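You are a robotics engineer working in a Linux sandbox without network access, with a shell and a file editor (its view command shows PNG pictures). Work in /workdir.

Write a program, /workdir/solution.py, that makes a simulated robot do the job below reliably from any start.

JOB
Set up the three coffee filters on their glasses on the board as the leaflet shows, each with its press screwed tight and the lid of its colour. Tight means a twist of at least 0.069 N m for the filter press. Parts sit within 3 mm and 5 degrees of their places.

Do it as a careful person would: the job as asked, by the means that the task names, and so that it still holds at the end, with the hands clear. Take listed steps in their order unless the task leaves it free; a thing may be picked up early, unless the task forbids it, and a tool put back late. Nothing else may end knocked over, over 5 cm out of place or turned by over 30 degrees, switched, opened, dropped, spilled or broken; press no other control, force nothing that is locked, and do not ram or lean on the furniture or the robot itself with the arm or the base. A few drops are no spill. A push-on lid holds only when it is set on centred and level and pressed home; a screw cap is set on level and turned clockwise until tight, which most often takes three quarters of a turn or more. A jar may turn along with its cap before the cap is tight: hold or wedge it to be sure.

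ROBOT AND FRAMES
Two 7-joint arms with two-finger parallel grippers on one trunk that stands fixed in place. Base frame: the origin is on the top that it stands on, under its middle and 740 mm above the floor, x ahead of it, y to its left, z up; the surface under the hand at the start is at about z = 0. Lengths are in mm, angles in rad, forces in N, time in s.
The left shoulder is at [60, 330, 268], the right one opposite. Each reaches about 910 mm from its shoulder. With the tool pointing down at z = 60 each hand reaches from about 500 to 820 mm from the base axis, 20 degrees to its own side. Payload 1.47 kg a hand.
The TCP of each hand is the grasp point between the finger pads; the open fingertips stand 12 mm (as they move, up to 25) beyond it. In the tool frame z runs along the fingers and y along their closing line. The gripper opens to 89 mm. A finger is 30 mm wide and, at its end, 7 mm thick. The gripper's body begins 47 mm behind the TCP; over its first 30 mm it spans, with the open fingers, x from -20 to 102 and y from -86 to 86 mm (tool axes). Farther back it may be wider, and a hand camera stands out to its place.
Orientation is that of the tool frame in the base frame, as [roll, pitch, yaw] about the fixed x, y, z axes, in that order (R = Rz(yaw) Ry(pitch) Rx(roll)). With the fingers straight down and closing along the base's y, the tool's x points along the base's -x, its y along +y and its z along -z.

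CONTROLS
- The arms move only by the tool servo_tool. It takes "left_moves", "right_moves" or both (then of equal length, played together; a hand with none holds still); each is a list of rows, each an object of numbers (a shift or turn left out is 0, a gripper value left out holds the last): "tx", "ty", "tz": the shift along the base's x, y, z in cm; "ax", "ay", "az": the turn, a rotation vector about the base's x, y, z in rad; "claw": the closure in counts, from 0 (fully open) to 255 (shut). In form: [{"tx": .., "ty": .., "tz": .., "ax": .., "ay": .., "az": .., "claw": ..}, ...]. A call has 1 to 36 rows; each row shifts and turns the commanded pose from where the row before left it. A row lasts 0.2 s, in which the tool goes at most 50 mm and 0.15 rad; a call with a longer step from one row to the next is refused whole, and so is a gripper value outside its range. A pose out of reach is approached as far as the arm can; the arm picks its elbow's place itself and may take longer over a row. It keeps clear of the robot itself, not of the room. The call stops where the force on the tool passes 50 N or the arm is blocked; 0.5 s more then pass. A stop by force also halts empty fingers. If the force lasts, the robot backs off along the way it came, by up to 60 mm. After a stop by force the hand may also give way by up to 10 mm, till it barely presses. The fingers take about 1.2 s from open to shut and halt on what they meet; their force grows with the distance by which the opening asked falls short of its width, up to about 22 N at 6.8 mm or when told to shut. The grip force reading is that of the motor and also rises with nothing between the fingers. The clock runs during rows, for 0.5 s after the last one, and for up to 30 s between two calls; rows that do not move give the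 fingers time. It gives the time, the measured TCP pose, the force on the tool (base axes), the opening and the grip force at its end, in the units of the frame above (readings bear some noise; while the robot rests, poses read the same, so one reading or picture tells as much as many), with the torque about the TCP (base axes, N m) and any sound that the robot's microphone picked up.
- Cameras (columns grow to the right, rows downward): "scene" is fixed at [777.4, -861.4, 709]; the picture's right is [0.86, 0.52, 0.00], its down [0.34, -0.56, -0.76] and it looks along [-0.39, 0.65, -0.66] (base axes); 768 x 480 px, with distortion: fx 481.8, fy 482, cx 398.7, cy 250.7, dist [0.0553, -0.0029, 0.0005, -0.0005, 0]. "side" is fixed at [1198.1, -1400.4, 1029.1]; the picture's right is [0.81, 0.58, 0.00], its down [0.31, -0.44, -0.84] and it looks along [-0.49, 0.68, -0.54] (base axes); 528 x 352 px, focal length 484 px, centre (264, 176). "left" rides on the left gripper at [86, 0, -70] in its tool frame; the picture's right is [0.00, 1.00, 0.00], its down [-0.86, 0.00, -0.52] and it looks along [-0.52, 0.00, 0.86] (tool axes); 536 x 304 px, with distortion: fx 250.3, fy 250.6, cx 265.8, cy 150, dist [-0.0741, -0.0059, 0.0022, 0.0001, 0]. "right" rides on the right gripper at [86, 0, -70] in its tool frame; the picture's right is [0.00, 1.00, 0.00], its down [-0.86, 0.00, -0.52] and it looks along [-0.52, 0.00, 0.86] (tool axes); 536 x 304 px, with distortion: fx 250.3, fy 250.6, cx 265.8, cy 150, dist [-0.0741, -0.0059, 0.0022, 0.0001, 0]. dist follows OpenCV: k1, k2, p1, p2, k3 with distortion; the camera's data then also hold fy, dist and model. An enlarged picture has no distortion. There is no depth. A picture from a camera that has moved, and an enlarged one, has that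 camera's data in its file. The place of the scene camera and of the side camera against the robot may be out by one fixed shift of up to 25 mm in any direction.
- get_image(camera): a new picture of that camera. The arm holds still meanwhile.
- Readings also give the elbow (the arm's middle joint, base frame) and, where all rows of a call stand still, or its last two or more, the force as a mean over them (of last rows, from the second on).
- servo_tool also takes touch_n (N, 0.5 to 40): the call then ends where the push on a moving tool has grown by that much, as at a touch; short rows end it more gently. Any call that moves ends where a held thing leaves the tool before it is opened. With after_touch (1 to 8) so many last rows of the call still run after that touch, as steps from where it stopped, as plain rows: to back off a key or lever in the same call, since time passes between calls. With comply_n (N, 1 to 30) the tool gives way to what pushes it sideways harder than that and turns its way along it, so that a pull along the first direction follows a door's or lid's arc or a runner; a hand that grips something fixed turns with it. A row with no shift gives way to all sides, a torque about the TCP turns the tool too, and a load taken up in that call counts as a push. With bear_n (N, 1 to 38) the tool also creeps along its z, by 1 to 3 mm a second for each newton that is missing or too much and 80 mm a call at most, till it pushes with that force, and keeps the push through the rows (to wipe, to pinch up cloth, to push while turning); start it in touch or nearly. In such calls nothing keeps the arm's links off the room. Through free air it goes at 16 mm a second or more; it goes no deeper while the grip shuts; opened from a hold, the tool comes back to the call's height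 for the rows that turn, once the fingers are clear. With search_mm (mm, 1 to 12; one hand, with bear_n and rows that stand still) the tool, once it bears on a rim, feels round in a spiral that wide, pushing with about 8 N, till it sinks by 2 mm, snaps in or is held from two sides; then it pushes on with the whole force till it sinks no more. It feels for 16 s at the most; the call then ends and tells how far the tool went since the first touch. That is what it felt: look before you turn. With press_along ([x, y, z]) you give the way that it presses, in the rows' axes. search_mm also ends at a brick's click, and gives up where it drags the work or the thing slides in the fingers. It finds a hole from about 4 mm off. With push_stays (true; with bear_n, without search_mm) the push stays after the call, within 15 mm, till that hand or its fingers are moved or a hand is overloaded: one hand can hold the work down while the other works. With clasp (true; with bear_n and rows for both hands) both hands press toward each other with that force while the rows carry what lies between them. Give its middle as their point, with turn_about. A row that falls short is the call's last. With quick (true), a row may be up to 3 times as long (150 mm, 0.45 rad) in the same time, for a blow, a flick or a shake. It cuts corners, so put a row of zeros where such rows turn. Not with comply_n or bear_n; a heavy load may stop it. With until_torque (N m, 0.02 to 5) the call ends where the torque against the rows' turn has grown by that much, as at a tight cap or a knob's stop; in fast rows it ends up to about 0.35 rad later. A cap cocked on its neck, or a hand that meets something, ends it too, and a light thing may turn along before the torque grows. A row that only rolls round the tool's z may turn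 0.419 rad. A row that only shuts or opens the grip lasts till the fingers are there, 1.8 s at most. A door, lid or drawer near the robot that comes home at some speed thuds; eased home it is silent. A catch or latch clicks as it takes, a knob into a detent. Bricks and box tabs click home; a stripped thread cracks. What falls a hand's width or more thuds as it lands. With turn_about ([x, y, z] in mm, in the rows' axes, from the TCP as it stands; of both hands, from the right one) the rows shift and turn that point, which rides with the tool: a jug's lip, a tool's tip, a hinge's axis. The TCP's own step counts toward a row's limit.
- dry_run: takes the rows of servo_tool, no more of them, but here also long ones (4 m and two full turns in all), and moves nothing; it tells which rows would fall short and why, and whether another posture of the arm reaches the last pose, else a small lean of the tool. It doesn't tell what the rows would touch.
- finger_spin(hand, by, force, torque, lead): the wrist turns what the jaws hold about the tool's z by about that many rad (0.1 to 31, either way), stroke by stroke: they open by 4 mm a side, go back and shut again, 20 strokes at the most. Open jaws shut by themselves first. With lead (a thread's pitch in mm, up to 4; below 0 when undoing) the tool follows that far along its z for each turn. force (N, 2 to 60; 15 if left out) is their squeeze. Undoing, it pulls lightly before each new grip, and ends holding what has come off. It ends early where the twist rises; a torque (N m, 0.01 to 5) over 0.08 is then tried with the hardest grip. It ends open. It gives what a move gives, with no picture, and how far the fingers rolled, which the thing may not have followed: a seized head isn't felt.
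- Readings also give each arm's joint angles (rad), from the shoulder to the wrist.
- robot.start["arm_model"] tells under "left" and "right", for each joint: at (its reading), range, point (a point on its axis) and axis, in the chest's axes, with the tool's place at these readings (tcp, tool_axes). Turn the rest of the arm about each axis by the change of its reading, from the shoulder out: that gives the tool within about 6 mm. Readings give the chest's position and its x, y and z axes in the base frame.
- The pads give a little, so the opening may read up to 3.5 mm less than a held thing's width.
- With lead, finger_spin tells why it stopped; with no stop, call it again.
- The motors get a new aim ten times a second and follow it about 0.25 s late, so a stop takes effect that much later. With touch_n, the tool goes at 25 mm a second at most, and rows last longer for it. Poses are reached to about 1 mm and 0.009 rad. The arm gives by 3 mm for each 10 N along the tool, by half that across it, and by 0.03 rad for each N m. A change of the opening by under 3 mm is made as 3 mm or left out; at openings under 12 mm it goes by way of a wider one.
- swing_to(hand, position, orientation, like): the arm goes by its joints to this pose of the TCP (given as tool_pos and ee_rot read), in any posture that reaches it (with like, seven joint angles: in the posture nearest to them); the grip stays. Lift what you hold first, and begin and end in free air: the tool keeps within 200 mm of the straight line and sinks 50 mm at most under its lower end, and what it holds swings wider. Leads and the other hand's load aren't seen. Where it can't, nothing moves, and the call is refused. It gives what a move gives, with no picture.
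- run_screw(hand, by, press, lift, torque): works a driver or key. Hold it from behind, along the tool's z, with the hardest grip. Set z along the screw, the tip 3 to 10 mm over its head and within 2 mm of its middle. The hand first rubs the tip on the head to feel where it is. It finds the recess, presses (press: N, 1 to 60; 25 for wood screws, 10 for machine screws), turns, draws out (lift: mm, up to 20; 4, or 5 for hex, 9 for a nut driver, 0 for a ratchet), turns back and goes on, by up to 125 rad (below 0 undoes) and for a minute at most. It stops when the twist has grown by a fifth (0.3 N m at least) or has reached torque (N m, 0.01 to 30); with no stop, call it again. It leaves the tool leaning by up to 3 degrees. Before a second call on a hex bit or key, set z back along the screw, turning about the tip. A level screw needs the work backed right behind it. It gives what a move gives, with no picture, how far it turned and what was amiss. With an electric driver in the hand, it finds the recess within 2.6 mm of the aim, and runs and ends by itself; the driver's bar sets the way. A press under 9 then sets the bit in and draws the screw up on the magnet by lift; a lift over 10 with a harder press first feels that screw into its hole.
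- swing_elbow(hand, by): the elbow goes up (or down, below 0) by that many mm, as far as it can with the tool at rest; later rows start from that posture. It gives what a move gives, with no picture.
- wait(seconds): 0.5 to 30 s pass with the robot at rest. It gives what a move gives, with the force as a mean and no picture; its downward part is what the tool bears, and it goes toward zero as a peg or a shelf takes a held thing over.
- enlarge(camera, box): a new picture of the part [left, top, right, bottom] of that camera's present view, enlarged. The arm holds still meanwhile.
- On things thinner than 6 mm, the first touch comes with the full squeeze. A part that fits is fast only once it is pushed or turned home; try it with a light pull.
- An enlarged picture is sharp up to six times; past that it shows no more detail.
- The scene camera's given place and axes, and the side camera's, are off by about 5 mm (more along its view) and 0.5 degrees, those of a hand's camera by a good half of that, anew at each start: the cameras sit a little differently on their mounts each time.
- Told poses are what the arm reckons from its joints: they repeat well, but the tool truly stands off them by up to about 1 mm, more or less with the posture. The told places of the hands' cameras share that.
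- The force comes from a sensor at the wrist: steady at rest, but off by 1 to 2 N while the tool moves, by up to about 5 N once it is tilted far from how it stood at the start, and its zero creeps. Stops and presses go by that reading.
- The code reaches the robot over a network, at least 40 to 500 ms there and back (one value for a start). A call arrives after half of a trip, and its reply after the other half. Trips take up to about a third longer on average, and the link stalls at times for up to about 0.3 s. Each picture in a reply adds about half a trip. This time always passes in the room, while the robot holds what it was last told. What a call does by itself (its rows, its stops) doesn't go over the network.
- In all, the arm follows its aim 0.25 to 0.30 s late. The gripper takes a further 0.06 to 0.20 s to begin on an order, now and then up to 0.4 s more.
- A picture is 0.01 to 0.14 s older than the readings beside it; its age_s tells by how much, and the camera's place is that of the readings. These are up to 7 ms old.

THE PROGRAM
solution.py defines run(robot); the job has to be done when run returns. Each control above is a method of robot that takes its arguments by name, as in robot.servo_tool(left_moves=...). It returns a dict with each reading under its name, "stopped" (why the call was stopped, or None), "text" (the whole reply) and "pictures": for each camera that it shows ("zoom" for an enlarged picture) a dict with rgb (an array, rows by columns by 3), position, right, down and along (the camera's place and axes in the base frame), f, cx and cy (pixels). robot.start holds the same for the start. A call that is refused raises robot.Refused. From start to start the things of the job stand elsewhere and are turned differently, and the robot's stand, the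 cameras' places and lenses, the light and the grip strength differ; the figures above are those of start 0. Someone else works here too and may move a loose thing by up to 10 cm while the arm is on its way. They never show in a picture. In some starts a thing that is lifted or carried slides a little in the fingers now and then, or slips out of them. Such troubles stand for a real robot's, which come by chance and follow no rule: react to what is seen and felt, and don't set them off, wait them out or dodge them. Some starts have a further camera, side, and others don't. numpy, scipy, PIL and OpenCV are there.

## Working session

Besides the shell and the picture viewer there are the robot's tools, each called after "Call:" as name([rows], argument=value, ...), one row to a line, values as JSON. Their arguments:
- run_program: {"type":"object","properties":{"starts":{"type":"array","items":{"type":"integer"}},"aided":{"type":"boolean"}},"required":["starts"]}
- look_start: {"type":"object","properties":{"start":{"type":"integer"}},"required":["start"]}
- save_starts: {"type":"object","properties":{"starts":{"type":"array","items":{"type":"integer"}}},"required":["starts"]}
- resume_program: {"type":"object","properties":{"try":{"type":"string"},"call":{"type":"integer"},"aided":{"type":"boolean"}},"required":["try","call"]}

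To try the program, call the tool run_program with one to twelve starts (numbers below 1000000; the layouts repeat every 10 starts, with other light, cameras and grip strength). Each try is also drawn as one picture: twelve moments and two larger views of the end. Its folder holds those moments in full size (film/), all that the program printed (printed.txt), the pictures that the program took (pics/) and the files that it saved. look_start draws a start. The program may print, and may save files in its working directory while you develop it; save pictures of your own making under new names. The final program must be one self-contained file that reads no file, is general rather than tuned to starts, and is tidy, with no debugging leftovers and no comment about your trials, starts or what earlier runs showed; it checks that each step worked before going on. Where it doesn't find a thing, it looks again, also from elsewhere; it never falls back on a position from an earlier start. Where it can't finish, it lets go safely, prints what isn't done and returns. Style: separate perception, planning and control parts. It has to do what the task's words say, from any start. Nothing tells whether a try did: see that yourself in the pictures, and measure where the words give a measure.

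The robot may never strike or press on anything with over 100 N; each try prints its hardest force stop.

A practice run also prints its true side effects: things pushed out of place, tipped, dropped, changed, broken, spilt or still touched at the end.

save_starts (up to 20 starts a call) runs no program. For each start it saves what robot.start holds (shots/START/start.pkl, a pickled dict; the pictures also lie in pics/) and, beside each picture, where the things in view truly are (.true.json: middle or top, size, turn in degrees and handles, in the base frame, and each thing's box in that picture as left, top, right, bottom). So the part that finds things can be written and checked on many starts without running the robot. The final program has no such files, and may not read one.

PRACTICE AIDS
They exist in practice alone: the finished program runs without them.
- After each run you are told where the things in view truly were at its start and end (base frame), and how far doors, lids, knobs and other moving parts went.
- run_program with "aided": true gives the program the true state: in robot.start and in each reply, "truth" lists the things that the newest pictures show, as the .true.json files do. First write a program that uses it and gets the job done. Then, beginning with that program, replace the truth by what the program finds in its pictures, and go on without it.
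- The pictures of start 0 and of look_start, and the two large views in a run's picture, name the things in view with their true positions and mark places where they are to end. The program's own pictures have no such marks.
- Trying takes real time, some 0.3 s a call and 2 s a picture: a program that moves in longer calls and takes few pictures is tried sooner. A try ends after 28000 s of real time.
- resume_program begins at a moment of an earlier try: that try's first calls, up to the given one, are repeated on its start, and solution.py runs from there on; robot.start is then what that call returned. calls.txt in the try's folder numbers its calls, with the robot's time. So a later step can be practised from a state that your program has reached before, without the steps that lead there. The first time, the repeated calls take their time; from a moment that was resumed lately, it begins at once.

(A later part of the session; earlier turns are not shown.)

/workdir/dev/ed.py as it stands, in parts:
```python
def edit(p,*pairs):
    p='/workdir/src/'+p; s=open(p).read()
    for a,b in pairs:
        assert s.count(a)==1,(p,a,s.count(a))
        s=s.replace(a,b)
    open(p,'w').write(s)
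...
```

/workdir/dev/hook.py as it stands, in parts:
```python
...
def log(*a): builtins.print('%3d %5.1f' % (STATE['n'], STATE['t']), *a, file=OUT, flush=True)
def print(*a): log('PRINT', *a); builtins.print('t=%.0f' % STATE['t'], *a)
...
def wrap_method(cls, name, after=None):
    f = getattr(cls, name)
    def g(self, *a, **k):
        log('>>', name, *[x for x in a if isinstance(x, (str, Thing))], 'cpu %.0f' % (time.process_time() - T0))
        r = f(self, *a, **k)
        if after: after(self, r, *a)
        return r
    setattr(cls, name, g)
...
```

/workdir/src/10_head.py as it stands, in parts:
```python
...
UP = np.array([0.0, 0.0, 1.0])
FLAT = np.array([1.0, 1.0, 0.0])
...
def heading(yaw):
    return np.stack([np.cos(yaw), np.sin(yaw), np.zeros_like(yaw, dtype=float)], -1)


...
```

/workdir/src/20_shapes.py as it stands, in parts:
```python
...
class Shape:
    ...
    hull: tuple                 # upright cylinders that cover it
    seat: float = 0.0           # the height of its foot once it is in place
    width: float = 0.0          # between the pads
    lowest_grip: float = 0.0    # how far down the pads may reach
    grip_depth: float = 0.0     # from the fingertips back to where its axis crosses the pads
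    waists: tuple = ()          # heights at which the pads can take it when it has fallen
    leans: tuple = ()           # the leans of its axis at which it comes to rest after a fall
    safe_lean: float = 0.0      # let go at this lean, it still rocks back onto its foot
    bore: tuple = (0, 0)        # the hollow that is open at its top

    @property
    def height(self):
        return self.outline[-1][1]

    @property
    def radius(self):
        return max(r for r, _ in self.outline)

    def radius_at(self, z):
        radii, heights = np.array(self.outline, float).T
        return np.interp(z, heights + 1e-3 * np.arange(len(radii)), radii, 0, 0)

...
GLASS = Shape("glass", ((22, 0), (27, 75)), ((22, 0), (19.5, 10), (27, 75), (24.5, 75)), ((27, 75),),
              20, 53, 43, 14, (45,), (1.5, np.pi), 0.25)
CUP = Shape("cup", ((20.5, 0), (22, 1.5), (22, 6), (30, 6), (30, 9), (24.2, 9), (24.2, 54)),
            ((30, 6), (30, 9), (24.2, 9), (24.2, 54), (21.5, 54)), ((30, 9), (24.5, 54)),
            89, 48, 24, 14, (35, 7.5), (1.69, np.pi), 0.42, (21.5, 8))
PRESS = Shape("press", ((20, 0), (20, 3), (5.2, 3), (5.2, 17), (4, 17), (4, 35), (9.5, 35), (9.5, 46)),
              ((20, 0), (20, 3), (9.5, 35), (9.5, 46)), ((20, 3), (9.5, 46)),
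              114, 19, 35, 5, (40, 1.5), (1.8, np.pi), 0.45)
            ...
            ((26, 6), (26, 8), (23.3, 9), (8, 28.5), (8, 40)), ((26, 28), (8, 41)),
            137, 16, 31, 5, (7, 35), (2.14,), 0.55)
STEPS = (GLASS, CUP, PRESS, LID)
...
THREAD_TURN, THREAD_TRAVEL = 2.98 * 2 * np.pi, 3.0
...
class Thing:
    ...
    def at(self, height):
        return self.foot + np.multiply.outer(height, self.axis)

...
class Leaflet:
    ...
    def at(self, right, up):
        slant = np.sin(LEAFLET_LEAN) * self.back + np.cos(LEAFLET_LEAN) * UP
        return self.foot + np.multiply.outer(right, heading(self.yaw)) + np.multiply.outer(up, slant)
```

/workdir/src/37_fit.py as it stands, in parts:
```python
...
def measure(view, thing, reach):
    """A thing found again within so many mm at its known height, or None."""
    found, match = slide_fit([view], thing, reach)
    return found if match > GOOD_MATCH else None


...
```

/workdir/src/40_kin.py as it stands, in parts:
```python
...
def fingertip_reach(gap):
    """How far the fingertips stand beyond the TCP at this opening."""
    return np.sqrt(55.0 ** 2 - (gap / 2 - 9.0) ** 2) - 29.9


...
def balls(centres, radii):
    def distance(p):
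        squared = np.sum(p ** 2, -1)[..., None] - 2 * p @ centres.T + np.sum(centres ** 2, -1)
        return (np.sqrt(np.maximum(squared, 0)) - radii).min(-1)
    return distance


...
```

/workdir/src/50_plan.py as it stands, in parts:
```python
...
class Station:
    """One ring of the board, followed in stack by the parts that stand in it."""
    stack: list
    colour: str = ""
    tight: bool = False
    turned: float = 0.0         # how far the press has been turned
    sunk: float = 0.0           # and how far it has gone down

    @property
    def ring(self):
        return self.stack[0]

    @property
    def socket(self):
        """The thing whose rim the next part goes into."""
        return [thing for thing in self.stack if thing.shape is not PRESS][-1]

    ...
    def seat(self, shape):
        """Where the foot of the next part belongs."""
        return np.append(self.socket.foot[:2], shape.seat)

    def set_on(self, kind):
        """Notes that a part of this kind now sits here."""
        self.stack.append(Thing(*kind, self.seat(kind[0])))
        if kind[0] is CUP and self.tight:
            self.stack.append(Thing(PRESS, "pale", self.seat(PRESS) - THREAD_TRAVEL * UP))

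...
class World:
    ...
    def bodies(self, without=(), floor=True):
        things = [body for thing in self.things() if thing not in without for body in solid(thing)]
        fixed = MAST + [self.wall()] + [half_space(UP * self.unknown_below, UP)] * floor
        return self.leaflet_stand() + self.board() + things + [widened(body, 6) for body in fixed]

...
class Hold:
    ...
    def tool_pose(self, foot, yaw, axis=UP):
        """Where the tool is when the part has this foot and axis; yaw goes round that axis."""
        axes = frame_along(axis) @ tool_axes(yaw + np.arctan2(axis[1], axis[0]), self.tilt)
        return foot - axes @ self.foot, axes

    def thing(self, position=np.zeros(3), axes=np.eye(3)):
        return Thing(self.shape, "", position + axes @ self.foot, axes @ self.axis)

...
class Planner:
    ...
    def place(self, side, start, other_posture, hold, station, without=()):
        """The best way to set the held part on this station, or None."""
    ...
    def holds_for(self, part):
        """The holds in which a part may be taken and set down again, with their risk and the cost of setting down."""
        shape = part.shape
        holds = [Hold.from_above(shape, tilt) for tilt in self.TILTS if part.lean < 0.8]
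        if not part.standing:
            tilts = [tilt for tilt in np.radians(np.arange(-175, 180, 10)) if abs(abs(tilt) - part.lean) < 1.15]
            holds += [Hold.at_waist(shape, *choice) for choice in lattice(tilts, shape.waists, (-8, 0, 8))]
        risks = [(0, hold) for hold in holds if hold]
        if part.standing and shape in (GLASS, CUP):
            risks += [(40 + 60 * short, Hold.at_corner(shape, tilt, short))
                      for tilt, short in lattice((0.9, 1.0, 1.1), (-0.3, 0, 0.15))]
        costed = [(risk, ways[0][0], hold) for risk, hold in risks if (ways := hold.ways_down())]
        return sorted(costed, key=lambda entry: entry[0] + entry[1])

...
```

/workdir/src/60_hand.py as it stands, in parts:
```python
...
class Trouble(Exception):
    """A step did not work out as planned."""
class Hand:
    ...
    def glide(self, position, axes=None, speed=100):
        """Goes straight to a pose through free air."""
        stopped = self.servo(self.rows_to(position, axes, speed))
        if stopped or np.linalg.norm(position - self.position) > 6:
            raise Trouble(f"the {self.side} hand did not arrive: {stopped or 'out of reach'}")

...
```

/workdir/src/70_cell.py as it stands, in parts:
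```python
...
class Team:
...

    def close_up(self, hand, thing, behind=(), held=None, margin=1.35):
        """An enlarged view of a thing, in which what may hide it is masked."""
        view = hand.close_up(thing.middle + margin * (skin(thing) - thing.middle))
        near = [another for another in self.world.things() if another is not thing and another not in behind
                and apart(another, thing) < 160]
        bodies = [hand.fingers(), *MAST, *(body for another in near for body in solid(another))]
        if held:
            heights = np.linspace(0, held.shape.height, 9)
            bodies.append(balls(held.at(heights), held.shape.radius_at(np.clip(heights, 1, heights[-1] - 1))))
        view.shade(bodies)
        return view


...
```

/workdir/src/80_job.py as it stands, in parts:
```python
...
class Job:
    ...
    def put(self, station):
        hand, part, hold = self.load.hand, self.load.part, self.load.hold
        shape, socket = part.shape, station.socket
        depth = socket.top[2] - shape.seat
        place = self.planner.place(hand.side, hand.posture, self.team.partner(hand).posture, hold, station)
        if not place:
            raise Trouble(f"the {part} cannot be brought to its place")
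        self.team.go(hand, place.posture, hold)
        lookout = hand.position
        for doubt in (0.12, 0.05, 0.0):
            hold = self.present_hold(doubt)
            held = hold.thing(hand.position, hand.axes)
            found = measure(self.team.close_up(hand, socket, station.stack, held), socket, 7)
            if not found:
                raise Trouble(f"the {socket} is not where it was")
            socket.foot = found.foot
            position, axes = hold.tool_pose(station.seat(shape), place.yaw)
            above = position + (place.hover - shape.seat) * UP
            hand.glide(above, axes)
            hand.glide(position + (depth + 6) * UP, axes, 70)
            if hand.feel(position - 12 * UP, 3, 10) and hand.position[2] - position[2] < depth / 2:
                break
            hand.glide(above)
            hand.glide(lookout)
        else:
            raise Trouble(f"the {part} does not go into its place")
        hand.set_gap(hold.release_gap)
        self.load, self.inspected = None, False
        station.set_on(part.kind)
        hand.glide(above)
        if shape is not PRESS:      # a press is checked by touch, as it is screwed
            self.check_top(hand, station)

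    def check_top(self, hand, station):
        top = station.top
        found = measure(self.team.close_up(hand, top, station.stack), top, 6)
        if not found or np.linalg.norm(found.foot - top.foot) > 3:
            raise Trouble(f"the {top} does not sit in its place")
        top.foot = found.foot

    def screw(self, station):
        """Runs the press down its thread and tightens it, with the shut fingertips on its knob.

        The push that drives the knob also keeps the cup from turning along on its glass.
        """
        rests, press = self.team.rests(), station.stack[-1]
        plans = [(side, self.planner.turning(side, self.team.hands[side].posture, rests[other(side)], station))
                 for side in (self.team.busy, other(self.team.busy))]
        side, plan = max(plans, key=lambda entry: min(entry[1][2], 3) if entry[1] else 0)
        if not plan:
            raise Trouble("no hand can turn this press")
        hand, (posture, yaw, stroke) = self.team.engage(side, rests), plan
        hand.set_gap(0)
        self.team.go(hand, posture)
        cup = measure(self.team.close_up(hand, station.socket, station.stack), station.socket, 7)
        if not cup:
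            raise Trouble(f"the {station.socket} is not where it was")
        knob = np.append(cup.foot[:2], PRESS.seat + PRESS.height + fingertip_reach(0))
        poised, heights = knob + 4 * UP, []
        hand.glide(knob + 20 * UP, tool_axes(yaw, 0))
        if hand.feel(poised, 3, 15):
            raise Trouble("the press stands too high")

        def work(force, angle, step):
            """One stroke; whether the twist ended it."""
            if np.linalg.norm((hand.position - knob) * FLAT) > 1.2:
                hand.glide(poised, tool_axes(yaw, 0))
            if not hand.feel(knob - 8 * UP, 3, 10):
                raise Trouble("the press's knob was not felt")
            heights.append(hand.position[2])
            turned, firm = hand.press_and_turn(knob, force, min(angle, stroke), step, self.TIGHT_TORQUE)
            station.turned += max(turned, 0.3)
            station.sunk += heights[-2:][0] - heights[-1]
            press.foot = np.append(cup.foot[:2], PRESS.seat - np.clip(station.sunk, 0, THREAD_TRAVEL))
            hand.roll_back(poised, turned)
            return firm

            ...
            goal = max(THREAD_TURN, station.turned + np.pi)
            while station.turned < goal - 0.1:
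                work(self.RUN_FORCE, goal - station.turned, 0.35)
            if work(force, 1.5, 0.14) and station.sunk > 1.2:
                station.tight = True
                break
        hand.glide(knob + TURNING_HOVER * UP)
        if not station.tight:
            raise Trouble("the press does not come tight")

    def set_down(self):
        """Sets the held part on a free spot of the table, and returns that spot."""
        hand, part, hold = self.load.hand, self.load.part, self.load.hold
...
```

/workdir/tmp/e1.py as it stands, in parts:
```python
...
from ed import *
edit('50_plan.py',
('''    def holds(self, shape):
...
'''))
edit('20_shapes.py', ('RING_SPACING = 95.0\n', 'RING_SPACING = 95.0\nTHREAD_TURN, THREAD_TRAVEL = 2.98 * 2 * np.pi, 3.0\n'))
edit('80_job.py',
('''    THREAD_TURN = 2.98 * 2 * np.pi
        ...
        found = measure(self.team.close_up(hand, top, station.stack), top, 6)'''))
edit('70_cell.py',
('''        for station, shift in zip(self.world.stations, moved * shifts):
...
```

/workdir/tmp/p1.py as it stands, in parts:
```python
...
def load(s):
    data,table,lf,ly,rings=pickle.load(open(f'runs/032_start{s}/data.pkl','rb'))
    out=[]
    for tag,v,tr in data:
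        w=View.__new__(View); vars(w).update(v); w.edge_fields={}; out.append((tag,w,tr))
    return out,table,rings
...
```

```bash
cd /workdir && cat src/30_view.py; grep -n "def upright_cylinder" -A8 src/40_kin.py; grep -n "def balls" -A6 src/40_kin.py
```

```text
# ======================================================================================
# Perception: pictures and their colours
# ======================================================================================

class View:
    """A picture with the camera that took it.

    mount_error is the shift and turn, in the camera's axes, by which its told place is wrong;
    all views of one camera share it, so that a calibration mends the earlier ones too.
    """
    COARSE = 6

    def __init__(self, picture, mount_error=np.zeros(6)):
        self.rgb = np.ascontiguousarray(picture["rgb"][..., :3])
        self.told_position = np.array(picture["position"], float)
        self.told_axes = Rotation.from_matrix([picture["right"], picture["down"], picture["along"]]).as_matrix()
        self.mount_error = mount_error
        self.focal = np.array([picture["f"], picture.get("fy", picture["f"])], float)
        self.centre = np.array([picture["cx"], picture["cy"]], float)
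        self.lens = np.array(picture.get("dist", np.zeros(5)), float)
        self.size = np.array(self.rgb.shape[1::-1])
        self.depth = np.full(self.size[::-1] // self.COARSE + 2, 1e4, np.float32)
        self.edge_fields = {}

    @property
    def position(self):
        return self.told_position + self.mount_error[:3] @ self.told_axes

    @property
    def axes(self):
        """right, down and along, as rows."""
        return turn(self.mount_error[3:]) @ self.told_axes

    def project(self, points):
        return self.pixels((points - self.position) @ self.axes.T)

    def pixels(self, local):
        """Where points given in the camera's own axes show."""
        depth = np.maximum(local[..., 2], 1e-3)
        x, y = local[..., 0] / depth, local[..., 1] / depth
        r2 = np.minimum(x * x + y * y, 2.5)
        k1, k2, p1, p2, k3 = self.lens
        gain = 1 + r2 * (k1 + r2 * (k2 + r2 * k3))
        bent = np.stack([x * gain + 2 * p1 * x * y + p2 * (r2 + 2 * x * x),
                         y * gain + 2 * p2 * x * y + p1 * (r2 + 2 * y * y)], -1)
        return np.clip(bent * self.focal + self.centre, -1e4, 1e4)

    def shows(self, pixels, border=0):
        return np.all((pixels >= border) & (pixels <= self.size - 1 - border), -1)

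    def pixels_per_mm(self, points):
        return self.focal[0] / np.maximum((points - self.position) @ self.axes[2], 20.0)

    def shade(self, bodies):
        """Notes how far each ray gets before one of these bodies blocks the view."""
        pixels = np.indices(self.depth.shape)[::-1].reshape(2, -1).T * float(self.COARSE)
        flat = cv2.undistortPoints(((pixels - self.centre) / self.focal)[:, None], np.eye(3), self.lens)[:, 0]
        rays = unit(np.column_stack([flat, np.ones(len(flat))])) @ self.axes
        depth, reach, going = self.depth.reshape(-1), np.full(len(rays), 30.0), np.arange(len(rays))
        while len(going):
            free = distance_to(bodies, self.position + reach[going, None] * rays[going]) - 0.012 * reach[going]
            depth[going[free < 0]] = reach[going[free < 0]]
            reach[going] += np.maximum(free, 2 + 0.02 * reach[going])
            going = going[reach[going] < np.minimum(depth[going], 1500)]

    def sees(self, points, pixels=None):
        pixels = self.project(points) if pixels is None else pixels
        depth = sample(self.depth, pixels / self.COARSE, cv2.INTER_NEAREST)
        return self.shows(pixels) & (np.sum((points - self.position) ** 2, -1) < depth ** 2)

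    def read(self, paint, points):
        """How much these points look like a kind of surface; NaN where they are not in sight."""
        pixels = self.project(points)
        return np.where(self.sees(points, pixels), sample(self.paint[paint], pixels), np.nan)

    @cached_property
    def light(self):
        return np.log(cv2.GaussianBlur(self.rgb.astype(np.float32), (0, 0), 0.6) + 10)

    def edge_field(self, blur):
        """Per pixel, a vector at twice the angle of the edge there, of length near 1 on a clear edge."""
        if blur not in self.edge_fields:
            smooth = cv2.GaussianBlur(self.light, (0, 0), blur)
            gx, gy = (cv2.Sobel(smooth, cv2.CV_32F, *order, scale=blur / 8) for order in ((1, 0), (0, 1)))
            doubled = np.stack([(gy * gy - gx * gx).sum(-1), -2 * (gx * gy).sum(-1)], -1)
            strength = np.sqrt(np.linalg.norm(doubled, axis=-1)) + 1e-6
            nearby = ndimage.maximum_filter(strength, int(4 * blur) | 1)
            self.edge_fields[blur] = (doubled / (strength * (nearby + 0.02))[..., None]).astype(np.float32)
        return self.edge_fields[blur]

    @cached_property
    def paint(self):
        """For each kind of surface, how much each pixel looks like it (0 to 1).

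        Tints are taken against the green of the table, which cancels the camera's colour cast.
        """
        level = self.light[..., 1]
        warm, cool = self.light[..., 0] - level, self.light[..., 2] - level
        green = (np.abs(warm + cool + 0.55) < 0.3) & (np.abs(warm - cool + 0.05) < 0.5) & (level > 4)
        table = [np.median(c[green]) for c in (warm, cool, level)] if green.mean() > 0.04 else [-0.27, -0.2, 4.95]
        warm, cool, level = warm - table[0], cool - table[1], level - table[2]
        pale = 0.85 * warm + 0.53 * cool
        tinted = ramp(np.abs(0.53 * warm - 0.85 * cool), 0.12, 0.2)
        return {
            "table": (1 - ramp(pale, 0.07, 0.13)) * (1 - tinted) * ramp(pale, -0.6, -0.5) * ramp(level, -1.3, -1.0),
            "pale": ramp(pale, -0.15, 0.35) * (1 - ramp(pale, 0.55, 0.65)) * (1 - tinted) * ramp(level, -0.9, -0.6),
            "paper": ramp(pale, 0.15, 0.22) * (1 - ramp(warm, 0.5, 0.6)) * ramp(level, -0.5, -0.2),
            "red": ramp(warm, 0.85, 1.1) * ramp(cool, -1.1, -0.9),
            "gold": ramp(-cool, 0.6, 0.9) * ramp(warm, 0.1, 0.25) * (1 - ramp(warm, 0.8, 0.95)),
            "blue": ramp(cool, 0.35, 0.5) * (1 - ramp(warm, -0.1, 0.1)),
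            "wood": ramp(warm, 0.4, 0.5) * (1 - ramp(warm, 1.0, 1.15)) * (1 - ramp(cool, 0.1, 0.2))
            * (1 - ramp(level, -0.1, 0.1))}


def ramp(value, low, high):
    return np.clip((value - low) / (high - low), 0, 1).astype(np.float32)


def sample(image, pixels, method=cv2.INTER_LINEAR):
    flat = pixels.reshape(-1, 2).astype(np.float32)
    padded = np.resize(flat, (len(flat) // 1000 + 1, 1000, 2))
    values = cv2.remap(image, padded, None, method, borderValue=(np.nan,) * 4)
    return values.reshape(-1, *image.shape[2:])[:len(flat)].reshape(pixels.shape[:-1] + image.shape[2:])


def ground_grid(step, reach=1100):
    x, y = np.meshgrid(np.arange(-reach / 2, reach, step), np.arange(-reach, reach, step), indexing="ij")
    return np.stack([x, y, np.zeros_like(x)], -1).astype(float)


def table_outline(views):
    """The corners of the convex patch of table that these views show."""
    ground = ground_grid(10)
    seen = np.any([view.read("table", ground) > 0.5 for view in views], 0)
    seen = ndimage.binary_opening(seen, np.ones((5, 5)))
    if not seen.any():
        return np.zeros((0, 3))
    patches = ndimage.label(ndimage.binary_dilation(seen, iterations=12))[0]
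    points = ground[seen & (patches == np.argmax(np.bincount(patches[seen])))]
    return points[cv2.convexHull(points[:, :2].astype(np.float32), returnPoints=False).ravel()]


158:def upright_cylinder(centre, radius, top):
159-    return lambda p: _outside(np.hypot(p[..., 0] - centre[0], p[..., 1] - centre[1]) - radius, p[..., 2] - top)
160-
161-
162-def box(centre, yaw, half):
163-    axes = turn(UP * yaw)
164-    return lambda p: _outside(*np.moveaxis(np.abs((p - centre) @ axes) - half, -1, 0))
165-
166-
188:def balls(centres, radii):
189-    def distance(p):
190-        squared = np.sum(p ** 2, -1)[..., None] - 2 * p @ centres.T + np.sum(centres ** 2, -1)
191-        return (np.sqrt(np.maximum(squared, 0)) - radii).min(-1)
192-    return distance
193-
194-
```

```bash
cd /workdir && cat > tmp/e2.py <<'EOF'
import sys; sys.path.insert(0,'dev')
from ed import *
edit('20_shapes.py',
('''    bore: tuple = (0, 0)        # the hollow that is open at its top
''','''    play: float = 0.0           # how far off the middle of its socket it may be aimed
    bore: tuple = (0, 0)        # the hollow that is open at its top
'''),
('0.42, (21.5, 8))','0.42, 1.2, (21.5, 8))'),
('(2.14,), 0.55)','(2.14,), 0.55, 0.7)'))
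edit('50_plan.py',
('''    sunk: float = 0.0           # and how far it has gone down
''','''    sunk: float = 0.0           # and how far it has gone down
    astray: np.ndarray = field(default_factory=lambda: np.zeros(3))     # from the ring's axis to the socket's
'''),
('''    def set_on(self, kind):
        """Notes that a part of this kind now sits here."""
''','''    def homeward(self, shape):
        """The shift toward the ring's axis that a part's play allows; it keeps small errors from adding up."""
        return -self.astray * min(1, shape.play / (np.linalg.norm(self.astray) + 1e-6))

    def set_on(self, kind):
        """Notes that a part of this kind now sits here."""
        self.astray = np.zeros(3)
'''))
edit('70_cell.py',
('''    def close_up(self, hand, thing, behind=(), held=None, margin=1.35):''','''    def close_up(self, hand, thing, behind=(), in_front=None, margin=1.35):'''),
('''        if held:
            heights = np.linspace(0, held.shape.height, 9)
            bodies.append(balls(held.at(heights), held.shape.radius_at(np.clip(heights, 1, heights[-1] - 1))))
''','''        if in_front:
            heights = np.linspace(0, in_front.shape.height, 9)
            bodies.append(balls(in_front.at(heights), in_front.shape.radius_at(np.clip(heights, 1, heights[-1] - 1))))
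'''))
edit('80_job.py',
('''        shape, socket = part.shape, station.socket
        depth = socket.top[2] - shape.seat
''','''        shape = part.shape
        depth = station.socket.top[2] - shape.seat
'''),
('''            held = hold.thing(hand.position, hand.axes)
            found = measure(self.team.close_up(hand, socket, station.stack, held), socket, 7)
            if not found:
                raise Trouble(f"the {socket} is not where it was")
            socket.foot = found.foot
            position, axes = hold.tool_pose(station.seat(shape), place.yaw)
''','''            self.find_socket(hand, station, hold.thing(hand.position, hand.axes))
            position, axes = hold.tool_pose(station.seat(shape) + station.homeward(shape), place.yaw)
'''),
('''        station.set_on(part.kind)
        hand.glide(above)
        if shape is not PRESS:      # a press is checked by touch, as it is screwed
            self.check_top(hand, station)

    def check_top(self, hand, station):
        top = station.top
        found = measure(self.team.close_up(hand, top, station.stack), top, 6)
        if not found or np.linalg.norm(found.foot - top.foot) > 3:
            raise Trouble(f"the {top} does not sit in its place")
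        top.foot = found.foot
''','''        station.set_on(part.kind)
        hand.glide(above)
        if shape is not PRESS:      # a press is checked by touch, as it is screwed
            self.check_top(hand, station)
        if shape is GLASS:
            self.gauge(hand, station)

    def find_socket(self, hand, station, held=None):
        socket = station.socket
        found = measure(self.team.close_up(hand, socket, station.stack, held), socket, 7)
        if not found:
            raise Trouble(f"the {socket} is not where it was")
        socket.foot = found.foot

    def check_top(self, hand, station):
        top = station.top
        found = measure(self.team.close_up(hand, top, station.stack), top, 6)
        if not found or np.linalg.norm(found.foot - top.foot) > 3:
            raise Trouble(f"the {top} does not sit in its place")
        top.foot = found.foot

    def gauge(self, hand, station):
        """Notes how far the socket, just found from this same pose, stands off the ring."""
        socket, ring = station.socket, station.ring
        view = self.team.close_up(hand, ring, station.stack, socket if socket.shape is CUP else None)
        station.astray = (socket.foot - (measure(view, ring, 4) or socket).foot) * FLAT
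'''),
('''        cup = measure(self.team.close_up(hand, station.socket, station.stack), station.socket, 7)
        if not cup:
            raise Trouble(f"the {station.socket} is not where it was")
        knob = np.append(cup.foot[:2], PRESS.seat + PRESS.height + fingertip_reach(0))
''','''        self.find_socket(hand, station)
        self.gauge(hand, station)
        knob = station.seat(PRESS) + station.homeward(CUP) + (PRESS.height + fingertip_reach(0)) * UP
'''),
('''np.append(cup.foot[:2], PRESS.seat - np.clip(station.sunk, 0, THREAD_TRAVEL))''','''station.seat(PRESS) - np.clip(station.sunk, 0, THREAD_TRAVEL) * UP'''),
('''            raise Trouble("the press does not come tight")
''','''            raise Trouble("the press does not come tight")
        self.find_socket(hand, station)
        self.gauge(hand, station)
'''))
EOF
python tmp/e2.py && cat >> dev/hook.py <<'EOF'
def _gauged(s, r, hand, station):
    b = [t for t in STATE['truth'] if 'board' in t['name']]; top = station.socket
    t = [t for t in STATE['truth'] if t['name'].endswith(top.shape.name) and np.linalg.norm(t['centre'] - top.middle) < 9]
    true = ''
    if b and t:
        rings = np.array(b[0]['centre']) + np.outer((-95, 0, 95), heading(np.radians(b[0]['yaw'])))
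        true = min(((t[0]['centre'] - r)[:2] for r in rings), key=np.linalg.norm)
    log('GAUGE', top.shape.name, station.astray[:2], true)
wrap_method(Job, 'gauge', _gauged)
EOF
./build.sh
```

```text
2529 solution.py
```

Call:
run_program(starts=[100,101,102,103,104,107,109,115], aided=true)

```text
start 100: the program ran to its end; ended at 658 s after 504 calls; force stops 0; side effects: none; picture: runs/050_start100/film.png
truly, at the start (base frame, mm): serving board middle [343.0, -243.0, 14.0], turned -39.0 degrees; small glass middle [334.0, -62.0, 38.0], turned -46.0 degrees; red filter cup middle [615.0, -369.0, 27.0], turned -44.0 degrees; red filter lid middle [98.0, -123.0, 21.0], turned -18.0 degrees; small glass middle [193.0, 40.0, 38.0], turned -50.0 degrees; gold filter cup middle [725.0, -390.0, 27.0], turned -50.0 degrees; gold filter lid middle [194.0, -82.0, 21.0], turned -32.0 degrees; small glass middle [270.0, 103.0, 38.0], turned -34.0 degrees; blue filter cup middle [550.0, -269.0, 27.0], turned -38.0 degrees; blue filter lid middle [83.0, 114.0, 21.0], turned -40.0 degrees; filter press middle [441.0, -436.0, 23.0], turned -26.0 degrees; filter press middle [545.0, -510.0, 23.0], turned -36.0 degrees; filter press middle [628.0, -529.0, 23.0], turned -13.0 degrees; leaflet middle [588.0, -34.0, 133.0], turned -34.0 degrees
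truly, at the end (base frame, mm): serving board middle [343.0, -243.0, 14.0], turned -39.0 degrees; small glass middle [419.0, -302.0, 58.0], turned -1.0 degrees; red filter cup middle [271.0, -183.0, 116.0], turned 30.0 degrees; red filter lid middle [271.0, -184.0, 158.0], turned -18.0 degrees; small glass middle [345.0, -242.0, 58.0], turned -100.0 degrees; gold filter cup middle [345.0, -242.0, 116.0], turned -3.0 degrees; gold filter lid middle [346.0, -242.0, 158.0], turned 172.0 degrees; small glass middle [270.0, -183.0, 58.0], turned -121.0 degrees; blue filter cup middle [420.0, -301.0, 116.0], turned -13.0 degrees; blue filter lid middle [420.0, -302.0, 158.0], turned 140.0 degrees; filter press middle [271.0, -183.0, 134.0], turned 85.0 degrees; filter press middle [345.0, -242.0, 134.0], turned 27.0 degrees; filter press middle [420.0, -301.0, 134.0], turned 40.0 degrees
t=658 The three filters are set up.

start 101: the program ran to its end; ended at 728 s after 541 calls; force stops 0; side effects: none; picture: runs/050_start101/film.png
truly, at the start (base frame, mm): serving board middle [401.0, 47.0, 14.0], turned 173.0 degrees; small glass middle [556.0, -150.0, 38.0], turned -170.0 degrees; red filter cup middle [96.0, -85.0, 27.0], turned 176.0 degrees; red filter lid middle [626.0, -58.0, 21.0], turned 178.0 degrees; small glass middle [684.0, -164.0, 38.0], turned 147.0 degrees; gold filter cup middle [-24.0, -125.0, 27.0], turned 155.0 degrees; gold filter lid middle [647.0, 70.0, 21.0], turned 178.0 degrees; small glass middle [809.0, -166.0, 38.0], turned -179.0 degrees; blue filter cup middle [261.0, -132.0, 27.0], turned 148.0 degrees; blue filter lid middle [769.0, 29.0, 21.0], turned -171.0 degrees; filter press middle [173.0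, 74.0, 23.0], turned 157.0 degrees; filter press middle [113.0, -1.0, 23.0], turned -142.0 degrees; filter press middle [89.0, 69.0, 23.0], turned 174.0 degrees; leaflet middle [515.0, -332.0, 133.0], turned -178.0 degrees
truly, at the end (base frame, mm): serving board middle [401.0, 47.0, 14.0], turned 173.0 degrees; small glass middle [308.0, 57.0, 58.0], turned -138.0 degrees; red filter cup middle [497.0, 34.0, 116.0], turned -134.0 degrees; red filter lid middle [497.0, 34.0, 158.0], turned 94.0 degrees; small glass middle [402.0, 46.0, 58.0], turned -108.0 degrees; gold filter cup middle [402.0, 46.0, 116.0], turned 164.0 degrees; gold filter lid middle [401.0, 46.0, 158.0], turned 95.0 degrees; small glass middle [496.0, 34.0, 58.0], turned -86.0 degrees; blue filter cup middle [307.0, 57.0, 116.0], turned 130.0 degrees; blue filter lid middle [307.0, 57.0, 158.0], turned 45.0 degrees; filter press middle [402.0, 46.0, 134.0], turned 121.0 degrees; filter press middle [497.0, 34.0, 134.0], turned -66.0 degrees; filter press middle [307.0, 57.0, 134.0], turned 136.0 degrees; leaflet middle [515.0, -332.0, 133.0], turned -178.0 degrees
t=728 The three filters are set up.

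start 102: the program ran to its end; ended at 723 s after 525 calls; force stops 0; side effects: none; picture: runs/050_start102/film.png
truly, at the start (base frame, mm): serving board middle [383.0, -20.0, 14.0], turned -180.0 degrees; small glass middle [604.0, -128.0, 38.0], turned 174.0 degrees; red filter cup middle [140.0, -189.0, 27.0], turned -151.0 degrees; red filter lid middle [661.0, 105.0, 21.0], turned -162.0 degrees; small glass middle [709.0, -105.0, 38.0], turned 174.0 degrees; gold filter cup middle [5.0, -155.0, 27.0], turned -147.0 degrees; gold filter lid middle [667.0, -1.0, 21.0], turned 152.0 degrees; small glass middle [798.0, -125.0, 38.0], turned -143.0 degrees; blue filter cup middle [129.0, -86.0, 27.0], turned 157.0 degrees; blue filter lid middle [815.0, 63.0, 21.0], turned 173.0 degrees; filter press middle [178.0, 2.0, 23.0], turned -151.0 degrees; filter press middle [146.0, 122.0, 23.0], turned 174.0 degrees; filter press middle [17.0, 117.0, 23.0], turned -166.0 degrees; leaflet middle [507.0, -324.0, 133.0], turned -165.0 degrees
truly, at the end (base frame, mm): serving board middle [383.0, -20.0, 14.0], turned -180.0 degrees; small glass middle [288.0, -20.0, 58.0], turned -68.0 degrees; red filter cup middle [478.0, -20.0, 116.0], turned 100.0 degrees; red filter lid middle [477.0, -20.0, 158.0], turned -126.0 degrees; small glass middle [383.0, -20.0, 58.0], turned -45.0 degrees; gold filter cup middle [383.0, -20.0, 116.0], turned 166.0 degrees; gold filter lid middle [384.0, -20.0, 158.0], turned 152.0 degrees; small glass middle [478.0, -20.0, 58.0], turned 153.0 degrees; blue filter cup middle [288.0, -20.0, 116.0], turned 149.0 degrees; blue filter lid middle [288.0, -20.0, 158.0], turned 41.0 degrees; filter press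 middle [478.0, -20.0, 134.0], turned -127.0 degrees; filter press middle [383.0, -20.0, 134.0], turned 55.0 degrees; filter press middle [288.0, -20.0, 134.0], turned 163.0 degrees; leaflet middle [507.0, -324.0, 133.0], turned -165.0 degrees
t=723 The three filters are set up.

start 103: the program ran to its end; ended at 890 s after 639 calls; force stops 0; side effects: none; picture: runs/050_start103/film.png
truly, at the start (base frame, mm): serving board middle [454.0, 25.0, 14.0], turned 174.0 degrees; small glass middle [606.0, -102.0, 38.0], turned 174.0 degrees; red filter cup middle [219.0, -132.0, 27.0], turned -170.0 degrees; red filter lid middle [763.0, 179.0, 21.0], turned 153.0 degrees; small glass middle [712.0, -56.0, 38.0], turned -165.0 degrees; gold filter cup middle [97.0, -76.0, 27.0], turned -175.0 degrees; gold filter lid middle [703.0, 47.0, 21.0], turned 157.0 degrees; small glass middle [857.0, -19.0, 38.0], turned -166.0 degrees; blue filter cup middle [346.0, -146.0, 27.0], turned -180.0 degrees; blue filter lid middle [833.0, 76.0, 21.0], turned -170.0 degrees; filter press middle [237.0, -26.0, 23.0], turned 168.0 degrees; filter press middle [245.0, 68.0, 23.0], turned -163.0 degrees; filter press middle [25.0, 133.0, 23.0], turned 173.0 degrees; leaflet middle [500.0, -335.0, 133.0], turned -180.0 degrees
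truly, at the end (base frame, mm): serving board middle [454.0, 25.0, 14.0], turned 174.0 degrees; small glass middle [360.0, 33.0, 58.0], turned -164.0 degrees; red filter cup middle [550.0, 15.0, 116.0], turned -72.0 degrees; red filter lid middle [550.0, 14.0, 158.0], turned 39.0 degrees; small glass middle [454.0, 24.0, 58.0], turned -159.0 degrees; gold filter cup middle [455.0, 23.0, 116.0], turned 174.0 degrees; gold filter lid middle [455.0, 23.0, 158.0], turned -107.0 degrees; small glass middle [549.0, 15.0, 58.0], turned -62.0 degrees; blue filter cup middle [361.0, 33.0, 116.0], turned -119.0 degrees; blue filter lid middle [360.0, 32.0, 158.0], turned -107.0 degrees; filter press middle [550.0, 15.0, 134.0], turned 151.0 degrees; filter press middle [455.0, 23.0, 134.0], turned -137.0 degrees; filter press middle [361.0, 33.0, 134.0], turned -88.0 degrees; leaflet middle [500.0, -335.0, 133.0], turned -180.0 degrees
t=742 Setback: the left hand did not arrive: stopped in row 3 (left hand): the held thing left the tool; the commanded pose is now the measured one
t=890 The three filters are set up.

start 104: the program ran to its end; ended at 827 s after 506 calls; force stops 0; side effects: none; picture: runs/050_start104/film.png
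truly, at the start (base frame, mm): serving board middle [382.0, 43.0, 14.0], turned -175.0 degrees; small glass middle [607.0, -169.0, 38.0], turned 163.0 degrees; red filter cup middle [137.0, -159.0, 27.0], turned -177.0 degrees; red filter lid middle [735.0, 99.0, 21.0], turned 164.0 degrees; small glass middle [698.0, -180.0, 38.0], turned -168.0 degrees; gold filter cup middle [26.0, -129.0, 27.0], turned 162.0 degrees; gold filter lid middle [625.0, -11.0, 21.0], turned -164.0 degrees; small glass middle [726.0, -85.0, 38.0], turned -167.0 degrees; blue filter cup middle [285.0, -92.0, 27.0], turned -171.0 degrees; blue filter lid middle [751.0, -2.0, 21.0], turned -155.0 degrees; filter press middle [165.0, 1.0, 23.0], turned -161.0 degrees; filter press middle [83.0, -27.0, 23.0], turned 170.0 degrees; filter press middle [70.0, 126.0, 23.0], turned -163.0 degrees; leaflet middle [387.0, -338.0, 133.0], turned -174.0 degrees
truly, at the end (base frame, mm): serving board middle [382.0, 43.0, 14.0], turned -175.0 degrees; small glass middle [288.0, 33.0, 58.0], turned -162.0 degrees; red filter cup middle [477.0, 50.0, 116.0], turned 18.0 degrees; red filter lid middle [477.0, 50.0, 158.0], turned 68.0 degrees; small glass middle [383.0, 42.0, 58.0], turned -171.0 degrees; gold filter cup middle [383.0, 42.0, 116.0], turned -83.0 degrees; gold filter lid middle [383.0, 42.0, 158.0], turned 77.0 degrees; small glass middle [477.0, 50.0, 58.0], turned -145.0 degrees; blue filter cup middle [288.0, 33.0, 116.0], turned -109.0 degrees; blue filter lid middle [288.0, 33.0, 158.0], turned 61.0 degrees; filter press middle [477.0, 50.0, 134.0], turned -133.0 degrees; filter press middle [383.0, 42.0, 134.0], turned 135.0 degrees; leaflet middle [387.0, -338.0, 133.0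], turned -174.0 degrees
t=826 The three filters are set up.

start 107: the program ran to its end; ended at 695 s after 511 calls; force stops 0; side effects: none; picture: runs/050_start107/film.png
truly, at the start (base frame, mm): serving board middle [359.0, 198.0, 14.0], turned -134.0 degrees; small glass middle [550.0, 303.0, 38.0], turned -157.0 degrees; red filter cup middle [219.0, -84.0, 27.0], turned -141.0 degrees; red filter lid middle [485.0, 472.0, 21.0], turned -154.0 degrees; small glass middle [613.0, 367.0, 38.0], turned -151.0 degrees; gold filter cup middle [102.0, -153.0, 27.0], turned -150.0 degrees; gold filter lid middle [320.0, 372.0, 21.0], turned -111.0 degrees; small glass middle [757.0, 384.0, 38.0], turned -163.0 degrees; blue filter cup middle [255.0, 0.0, 27.0], turned -135.0 degrees; blue filter lid middle [631.0, 487.0, 21.0], turned -154.0 degrees; filter press middle [154.0, 118.0, 23.0], turned -99.0 degrees; filter press middle [182.0, 41.0, 23.0], turned -114.0 degrees; filter press middle [136.0, -12.0, 23.0], turned -109.0 degrees; leaflet middle [576.0, 49.0, 133.0], turned -146.0 degrees
truly, at the end (base frame, mm): serving board middle [359.0, 198.0, 14.0], turned -134.0 degrees; small glass middle [294.0, 131.0, 58.0], turned 164.0 degrees; red filter cup middle [425.0, 266.0, 116.0], turned -24.0 degrees; red filter lid middle [424.0, 266.0, 158.0], turned 98.0 degrees; small glass middle [360.0, 197.0, 58.0], turned -179.0 degrees; gold filter cup middle [360.0, 197.0, 116.0], turned -47.0 degrees; gold filter lid middle [360.0, 197.0, 158.0], turned -147.0 degrees; small glass middle [425.0, 267.0, 58.0], turned -178.0 degrees; blue filter cup middle [294.0, 131.0, 116.0], turned -94.0 degrees; blue filter lid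 middle [294.0, 132.0, 158.0], turned 158.0 degrees; filter press middle [294.0, 131.0, 134.0], turned -131.0 degrees; filter press middle [360.0, 197.0, 134.0], turned -166.0 degrees; filter press middle [425.0, 266.0, 134.0], turned -148.0 degrees
t=695 The three filters are set up.

start 109: the program ran to its end; ended at 783 s after 528 calls; force stops 0; side effects: none; picture: runs/050_start109/film.png
truly, at the start (base frame, mm): serving board middle [332.0, -185.0, 14.0], turned -82.0 degrees; small glass middle [459.0, -69.0, 38.0], turned -110.0 degrees; red filter cup middle [433.0, -512.0, 27.0], turned -91.0 degrees; red filter lid middle [172.0, 123.0, 21.0], turned -74.0 degrees; small glass middle [468.0, 104.0, 38.0], turned -85.0 degrees; gold filter cup middle [457.0, -595.0, 27.0], turned -93.0 degrees; gold filter lid middle [195.0, -75.0, 21.0], turned -118.0 degrees; small glass middle [490.0, 196.0, 38.0], turned -58.0 degrees; blue filter cup middle [457.0, -425.0, 27.0], turned -68.0 degrees; blue filter lid middle [314.0, 229.0, 21.0], turned -57.0 degrees; filter press middle [340.0, -439.0, 23.0], turned -75.0 degrees; filter press middle [169.0, -502.0, 23.0], turned -112.0 degrees; filter press middle [301.0, -530.0, 23.0], turned -75.0 degrees; leaflet middle [636.0, -188.0, 133.0], turned -87.0 degrees
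truly, at the end (base frame, mm): serving board middle [332.0, -185.0, 14.0], turned -82.0 degrees; small glass middle [319.0, -91.0, 58.0], turned -148.0 degrees; red filter cup middle [319.0, -91.0, 116.0], turned 65.0 degrees; red filter lid middle [319.0, -92.0, 158.0], turned -158.0 degrees; small glass middle [332.0, -186.0, 58.0], turned -99.0 degrees; gold filter cup middle [332.0, -186.0, 116.0], turned -145.0 degrees; gold filter lid middle [331.0, -185.0, 158.0], turned -130.0 degrees; small glass middle [345.0, -280.0, 58.0], turned -96.0 degrees; blue filter cup middle [344.0, -280.0, 116.0], turned -19.0 degrees; blue filter lid middle [345.0, -280.0, 158.0], turned -108.0 degrees; filter press middle [332.0, -186.0, 134.0], turned -138.0 degrees; filter press middle [344.0, -280.0, 134.0], turned -119.0 degrees; filter press middle [319.0, -91.0, 134.0], turned -60.0 degrees
t=782 The three filters are set up.

start 115: the program ran to its end; ended at 993 s after 597 calls; force stops 0; side effects: none; picture: runs/050_start115/film.png
truly, at the start (base frame, mm): serving board middle [396.0, -35.0, 14.0], turned -155.0 degrees; small glass middle [612.0, -95.0, 38.0], turned -164.0 degrees; red filter cup middle [178.0, -162.0, 27.0], turned -172.0 degrees; red filter lid middle [741.0, 103.0, 21.0], turned -169.0 degrees; small glass middle [712.0, -62.0, 38.0], turned 163.0 degrees; gold filter cup middle [14.0, -208.0, 27.0], turned -178.0 degrees; gold filter lid middle [495.0, 140.0, 21.0], turned -158.0 degrees; small glass middle [812.0, -83.0, 38.0], turned -171.0 degrees; blue filter cup middle [181.0, -54.0, 27.0], turned 173.0 degrees; blue filter lid middle [828.0, 71.0, 21.0], turned 149.0 degrees; filter press middle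 [200.0, 62.0, 23.0], turned 173.0 degrees; filter press middle [97.0, -7.0, 23.0], turned 148.0 degrees; filter press middle [-3.0, -110.0, 23.0], turned -142.0 degrees; leaflet middle [440.0, -325.0, 133.0], turned -178.0 degrees
truly, at the end (base frame, mm): serving board middle [396.0, -35.0, 14.0], turned -155.0 degrees; small glass middle [311.0, -76.0, 58.0], turned -156.0 degrees; red filter cup middle [483.0, 3.0, 116.0], turned -88.0 degrees; red filter lid middle [482.0, 3.0, 158.0], turned -121.0 degrees; small glass middle [397.0, -36.0, 58.0], turned 90.0 degrees; gold filter cup middle [397.0, -37.0, 116.0], turned -140.0 degrees; gold filter lid middle [397.0, -38.0, 158.0], turned 178.0 degrees; small glass middle [482.0, 4.0, 58.0], turned -87.0 degrees; blue filter cup middle [310.0, -76.0, 116.0], turned 174.0 degrees; blue filter lid middle [310.0, -76.0, 158.0], turned 16.0 degrees; filter press middle [397.0, -37.0, 134.0], turned 149.0 degrees; filter press middle [483.0, 3.0, 134.0], turned -124.0 degrees; filter press middle [310.0, -76.0, 134.0], turned -112.0 degrees; leaflet middle [440.0, -325.0, 133.0], turned -178.0 degrees
t=174 Setback: things on the table have moved
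t=397 Setback: the right hand did not arrive: stopped in row 4 (right hand): the held thing left the tool; the commanded pose is now the measured one
t=993 The three filters are set up.
```

```bash
cd /workdir && python dev/offs.py runs/050_* | head -11 && python dev/drift.py runs/050_* && for s in 100 103 115 102; do echo == $s; grep -E "GAUGE" runs/050_start$s/out.txt | cut -c10-80; done
```

```text
runs/050_start100 [2.3 1.4 1.  3.6 3.3 1.4] 3
runs/050_start101 [2.  1.  1.  2.2 2.2 1. ] 3
runs/050_start102 [0. 0. 1. 0. 1. 1.] 3
runs/050_start103 [2.  1.4 1.4 2.4 3.  1.4] 3
runs/050_start104 [1.8 0.  0.  1.8 1.8 0. ] 3
runs/050_start107 [1.7 1.  1.  1.7 2.5 1.4] 3
runs/050_start109 [1.  1.  1.4 1.5 1.1 1.4] 3
runs/050_start115 [1.4 1.4 1.  2.3 3.2 2. ] 3
g-r c-g l-c c-r l-r l-g
[1.2 0.6 0.7 1.5 1.7 0.9] [2.  1.3 1.  2.3 3.1 1.4] [2.3 1.4 1.4 3.6 3.3 2. ]
{'name': 'serving board', 'centre': [396.0, -35.0, 14.0], 'size': [300.0, 100.0, 28.0], 'yaw': -155.0, 'tilt': 0, 'foot_top_z': [0.0, 28.0]}
24
glass-ring               [ 0.47 -0.47] [0.83 0.76]
glass drift till screw   [-0.03  0.04] [0.28 0.36]
glass drift in screw     [0.5  0.18] [0.6  0.64]
glass after              [0. 0.] [0. 0.]
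cup-glass                [0.03 0.29] [0.6  0.71]
cup drift in screw       [ 0.57 -0.1 ] [0.82 0.78]
lid-cup                  [-0.01 -0.29] [0.57 0.55]
lid-ring                 [ 1.17 -0.59] [1.24 0.63]
== 100
 GAUGE glass [ 1.6 -0.3] [2.2 0.8]
 GAUGE glass [-0.7  1. ] [0. 1.]
 GAUGE glass [0.6 1. ] [0.8 1.2]
 GAUGE cup [1.3 1.4] [2.2 1.8]
 GAUGE cup [0.6 1.8] [1.2 1.8]
 GAUGE cup [0.1 2.7] [1. 2.]
 GAUGE cup [0.1 1.4] [1. 1.]
 GAUGE cup [0.4 2.2] [0.8 1.2]
 GAUGE cup [-0.1  1.4] [0.8 0.2]
== 103
 GAUGE glass [ 0.7 -2.2] [ 0.5 -1.1]
 GAUGE glass [-0.2 -0.9] [ 0. -1.]
 GAUGE glass [-0.4 -1.2] [-0.5 -1.9]
 GAUGE cup [ 0.  -0.9] [-0.5 -1.1]
 GAUGE cup [ 1.3 -0.9] [ 1.5 -1.1]
 GAUGE cup [-1.1 -1.4] [-1. -2.]
 GAUGE cup [ 0.8 -1.4] [ 1. -2.]
 GAUGE cup [ 0.1 -1.6] [ 0.5 -1.9]
 GAUGE cup [ 1.1 -1.8] [ 1.5 -1.9]
== 115
 GAUGE glass [-1.8 -0.6] [-1.1 -1.1]
 GAUGE glass [ 0.  -0.9] [ 0. -2.]
 GAUGE glass [ 1.  -0.6] [ 1.1 -0.9]
 GAUGE cup [-0.9  0.2] [-0.1 -0.1]
 GAUGE cup [ 0.2 -0.8] [ 0.9 -2.1]
 GAUGE cup [ 0.2 -1.7] [ 1. -2.]
 GAUGE cup [ 0.3 -0.9] [ 1. -1.]
 GAUGE cup [ 0.1 -0.2] [ 0.1 -0.9]
 GAUGE cup [ 0.4 -0.6] [ 0.1 -0.9]
== 102
 GAUGE glass [-1.3  0.4] [-1. -0.]
 GAUGE glass [-1.2  0.6] [-1.  0.]
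 GAUGE glass [-1.3  0. ] [ 0. -1.]
 GAUGE cup [-0.9 -0.1] [-1. -0.]
 GAUGE cup [-0.2  0.2] [ 0. -0.]
 GAUGE cup [-2.6 -0.4] [-1. -1.]
 GAUGE cup [-1.4  0.9] [0. 0.]
 GAUGE cup [-2.4  0.3] [-1.  0.]
 GAUGE cup [-2.2  0.8] [0. 0.]
```

```bash
cd /workdir && cat > tmp/ts.py <<'EOF'
import pickle, sys, numpy as np
np.set_printoptions(precision=1, suppress=True, linewidth=200)
LOG,_=pickle.load(open(sys.argv[1]+'/log.pkl','rb')); p=np.array(eval(sys.argv[2])); last={}
for i,(s,c,k,r) in enumerate(LOG):
    ch={}
    for t in r.get('truth',[]):
        n=t['name'].split()[-1]
        if n=='board' or (n in('glass','cup','lid') and np.linalg.norm(t['centre'][:2]-p)<8):
            v=(*t['centre'][:2],t['yaw']) if n=='board' else tuple(t['centre'][:2])
            if last.get(n)!=v: ch[n]=v; last[n]=v
    if ch: print(i+1,s[0],c[:5],{a:b for a,b in k.items() if a.endswith(('_n','torque'))} or '',np.array(r.get(s+'_tool_pos',[0])),ch)
EOF
python tmp/ts.py runs/050_start100 "[418,-302]" | tail -32 | cut -c1-170; grep -n "GAUGE cup" runs/050_start100/out.txt | cut -c1-60
```

```text
1 l servo  [462.3  -5.  380. ] {'board': (343.0, -243.0, -39.0)}
76 r servo  [ 418.9 -303.7  168.8] {'glass': (420.0, -304.0)}
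77 r servo  [ 419.1 -303.4   99.7] {'glass': (420.0, -303.0)}
78 r servo {'touch_n': 3} [ 418.8 -303.3   85.9] {'glass': (419.0, -303.0)}
79 r servo  [ 418.8 -303.3   85.9] {'glass': (419.0, -302.0)}
154 r servo  [ 417.6 -301.2  195.6] {'cup': (418.0, -301.0)}
225 r servo {'touch_n': 3} [ 419.6 -301.8  174. ] {'cup': (419.0, -301.0)}
235 r servo {'bear_n': 9, 'until_torque': 0.12} [ 420.  -302.9  183.9] {'cup': (419.0, -303.0)}
241 r servo {'bear_n': 9, 'until_torque': 0.12} [ 419.4 -302.3  183.3] {'cup': (420.0, -303.0)}
246 r servo {'bear_n': 9.0} [ 420.4 -303.3  183.1] {'cup': (419.0, -303.0)}
247 r servo {'bear_n': 9, 'until_torque': 0.12} [ 419.5 -302.8  182.8] {'cup': (420.0, -302.0)}
248 r servo  [ 420.6 -303.2  184.5] {'cup': (420.0, -303.0)}
253 r servo {'bear_n': 9, 'until_torque': 0.12} [ 419.6 -302.5  182. ] {'cup': (420.0, -302.0)}
258 r servo {'bear_n': 9.0} [ 421.  -303.2  182.2] {'cup': (419.0, -302.0)}
259 r servo {'bear_n': 9, 'until_torque': 0.12} [ 420.4 -302.9  182. ] {'cup': (419.0, -301.0)}
260 r servo  [ 421.1 -303.2  183.4] {'cup': (419.0, -302.0)}
265 r servo {'bear_n': 18.0} [ 421.  -303.   181.8] {'cup': (419.0, -301.0)}
268 r servo {'bear_n': 27, 'until_torque': 0.12} [ 421.2 -302.4  182.3] {'cup': (418.0, -301.0)}
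438 r servo  [ 419.5 -303.2  252.2] {'lid': (420.0, -302.0)}
439 r servo  [ 418.8 -302.5  204.4] {'lid': (420.0, -301.0)}
440 r servo {'touch_n': 3} [ 419.7 -303.2  193.2] {'cup': (420.0, -301.0), 'lid': (421.0, -302.0)}
441 r servo  [ 419.7 -303.2  193.2] {'lid': (420.0, -302.0)}
238:230 287.0 GAUGE cup [1.3 1.4] [2.2 1.8]
283:273 353.1 GAUGE cup [0.6 1.8] [1.2 1.8]
317:302 387.3 GAUGE cup [0.1 2.7] [1. 2.]
362:345 454.5 GAUGE cup [0.1 1.4] [1. 1.]
396:374 489.1 GAUGE cup [0.4 2.2] [0.8 1.2]
441:417 555.9 GAUGE cup [-0.1  1.4] [0.8 0.2]
```

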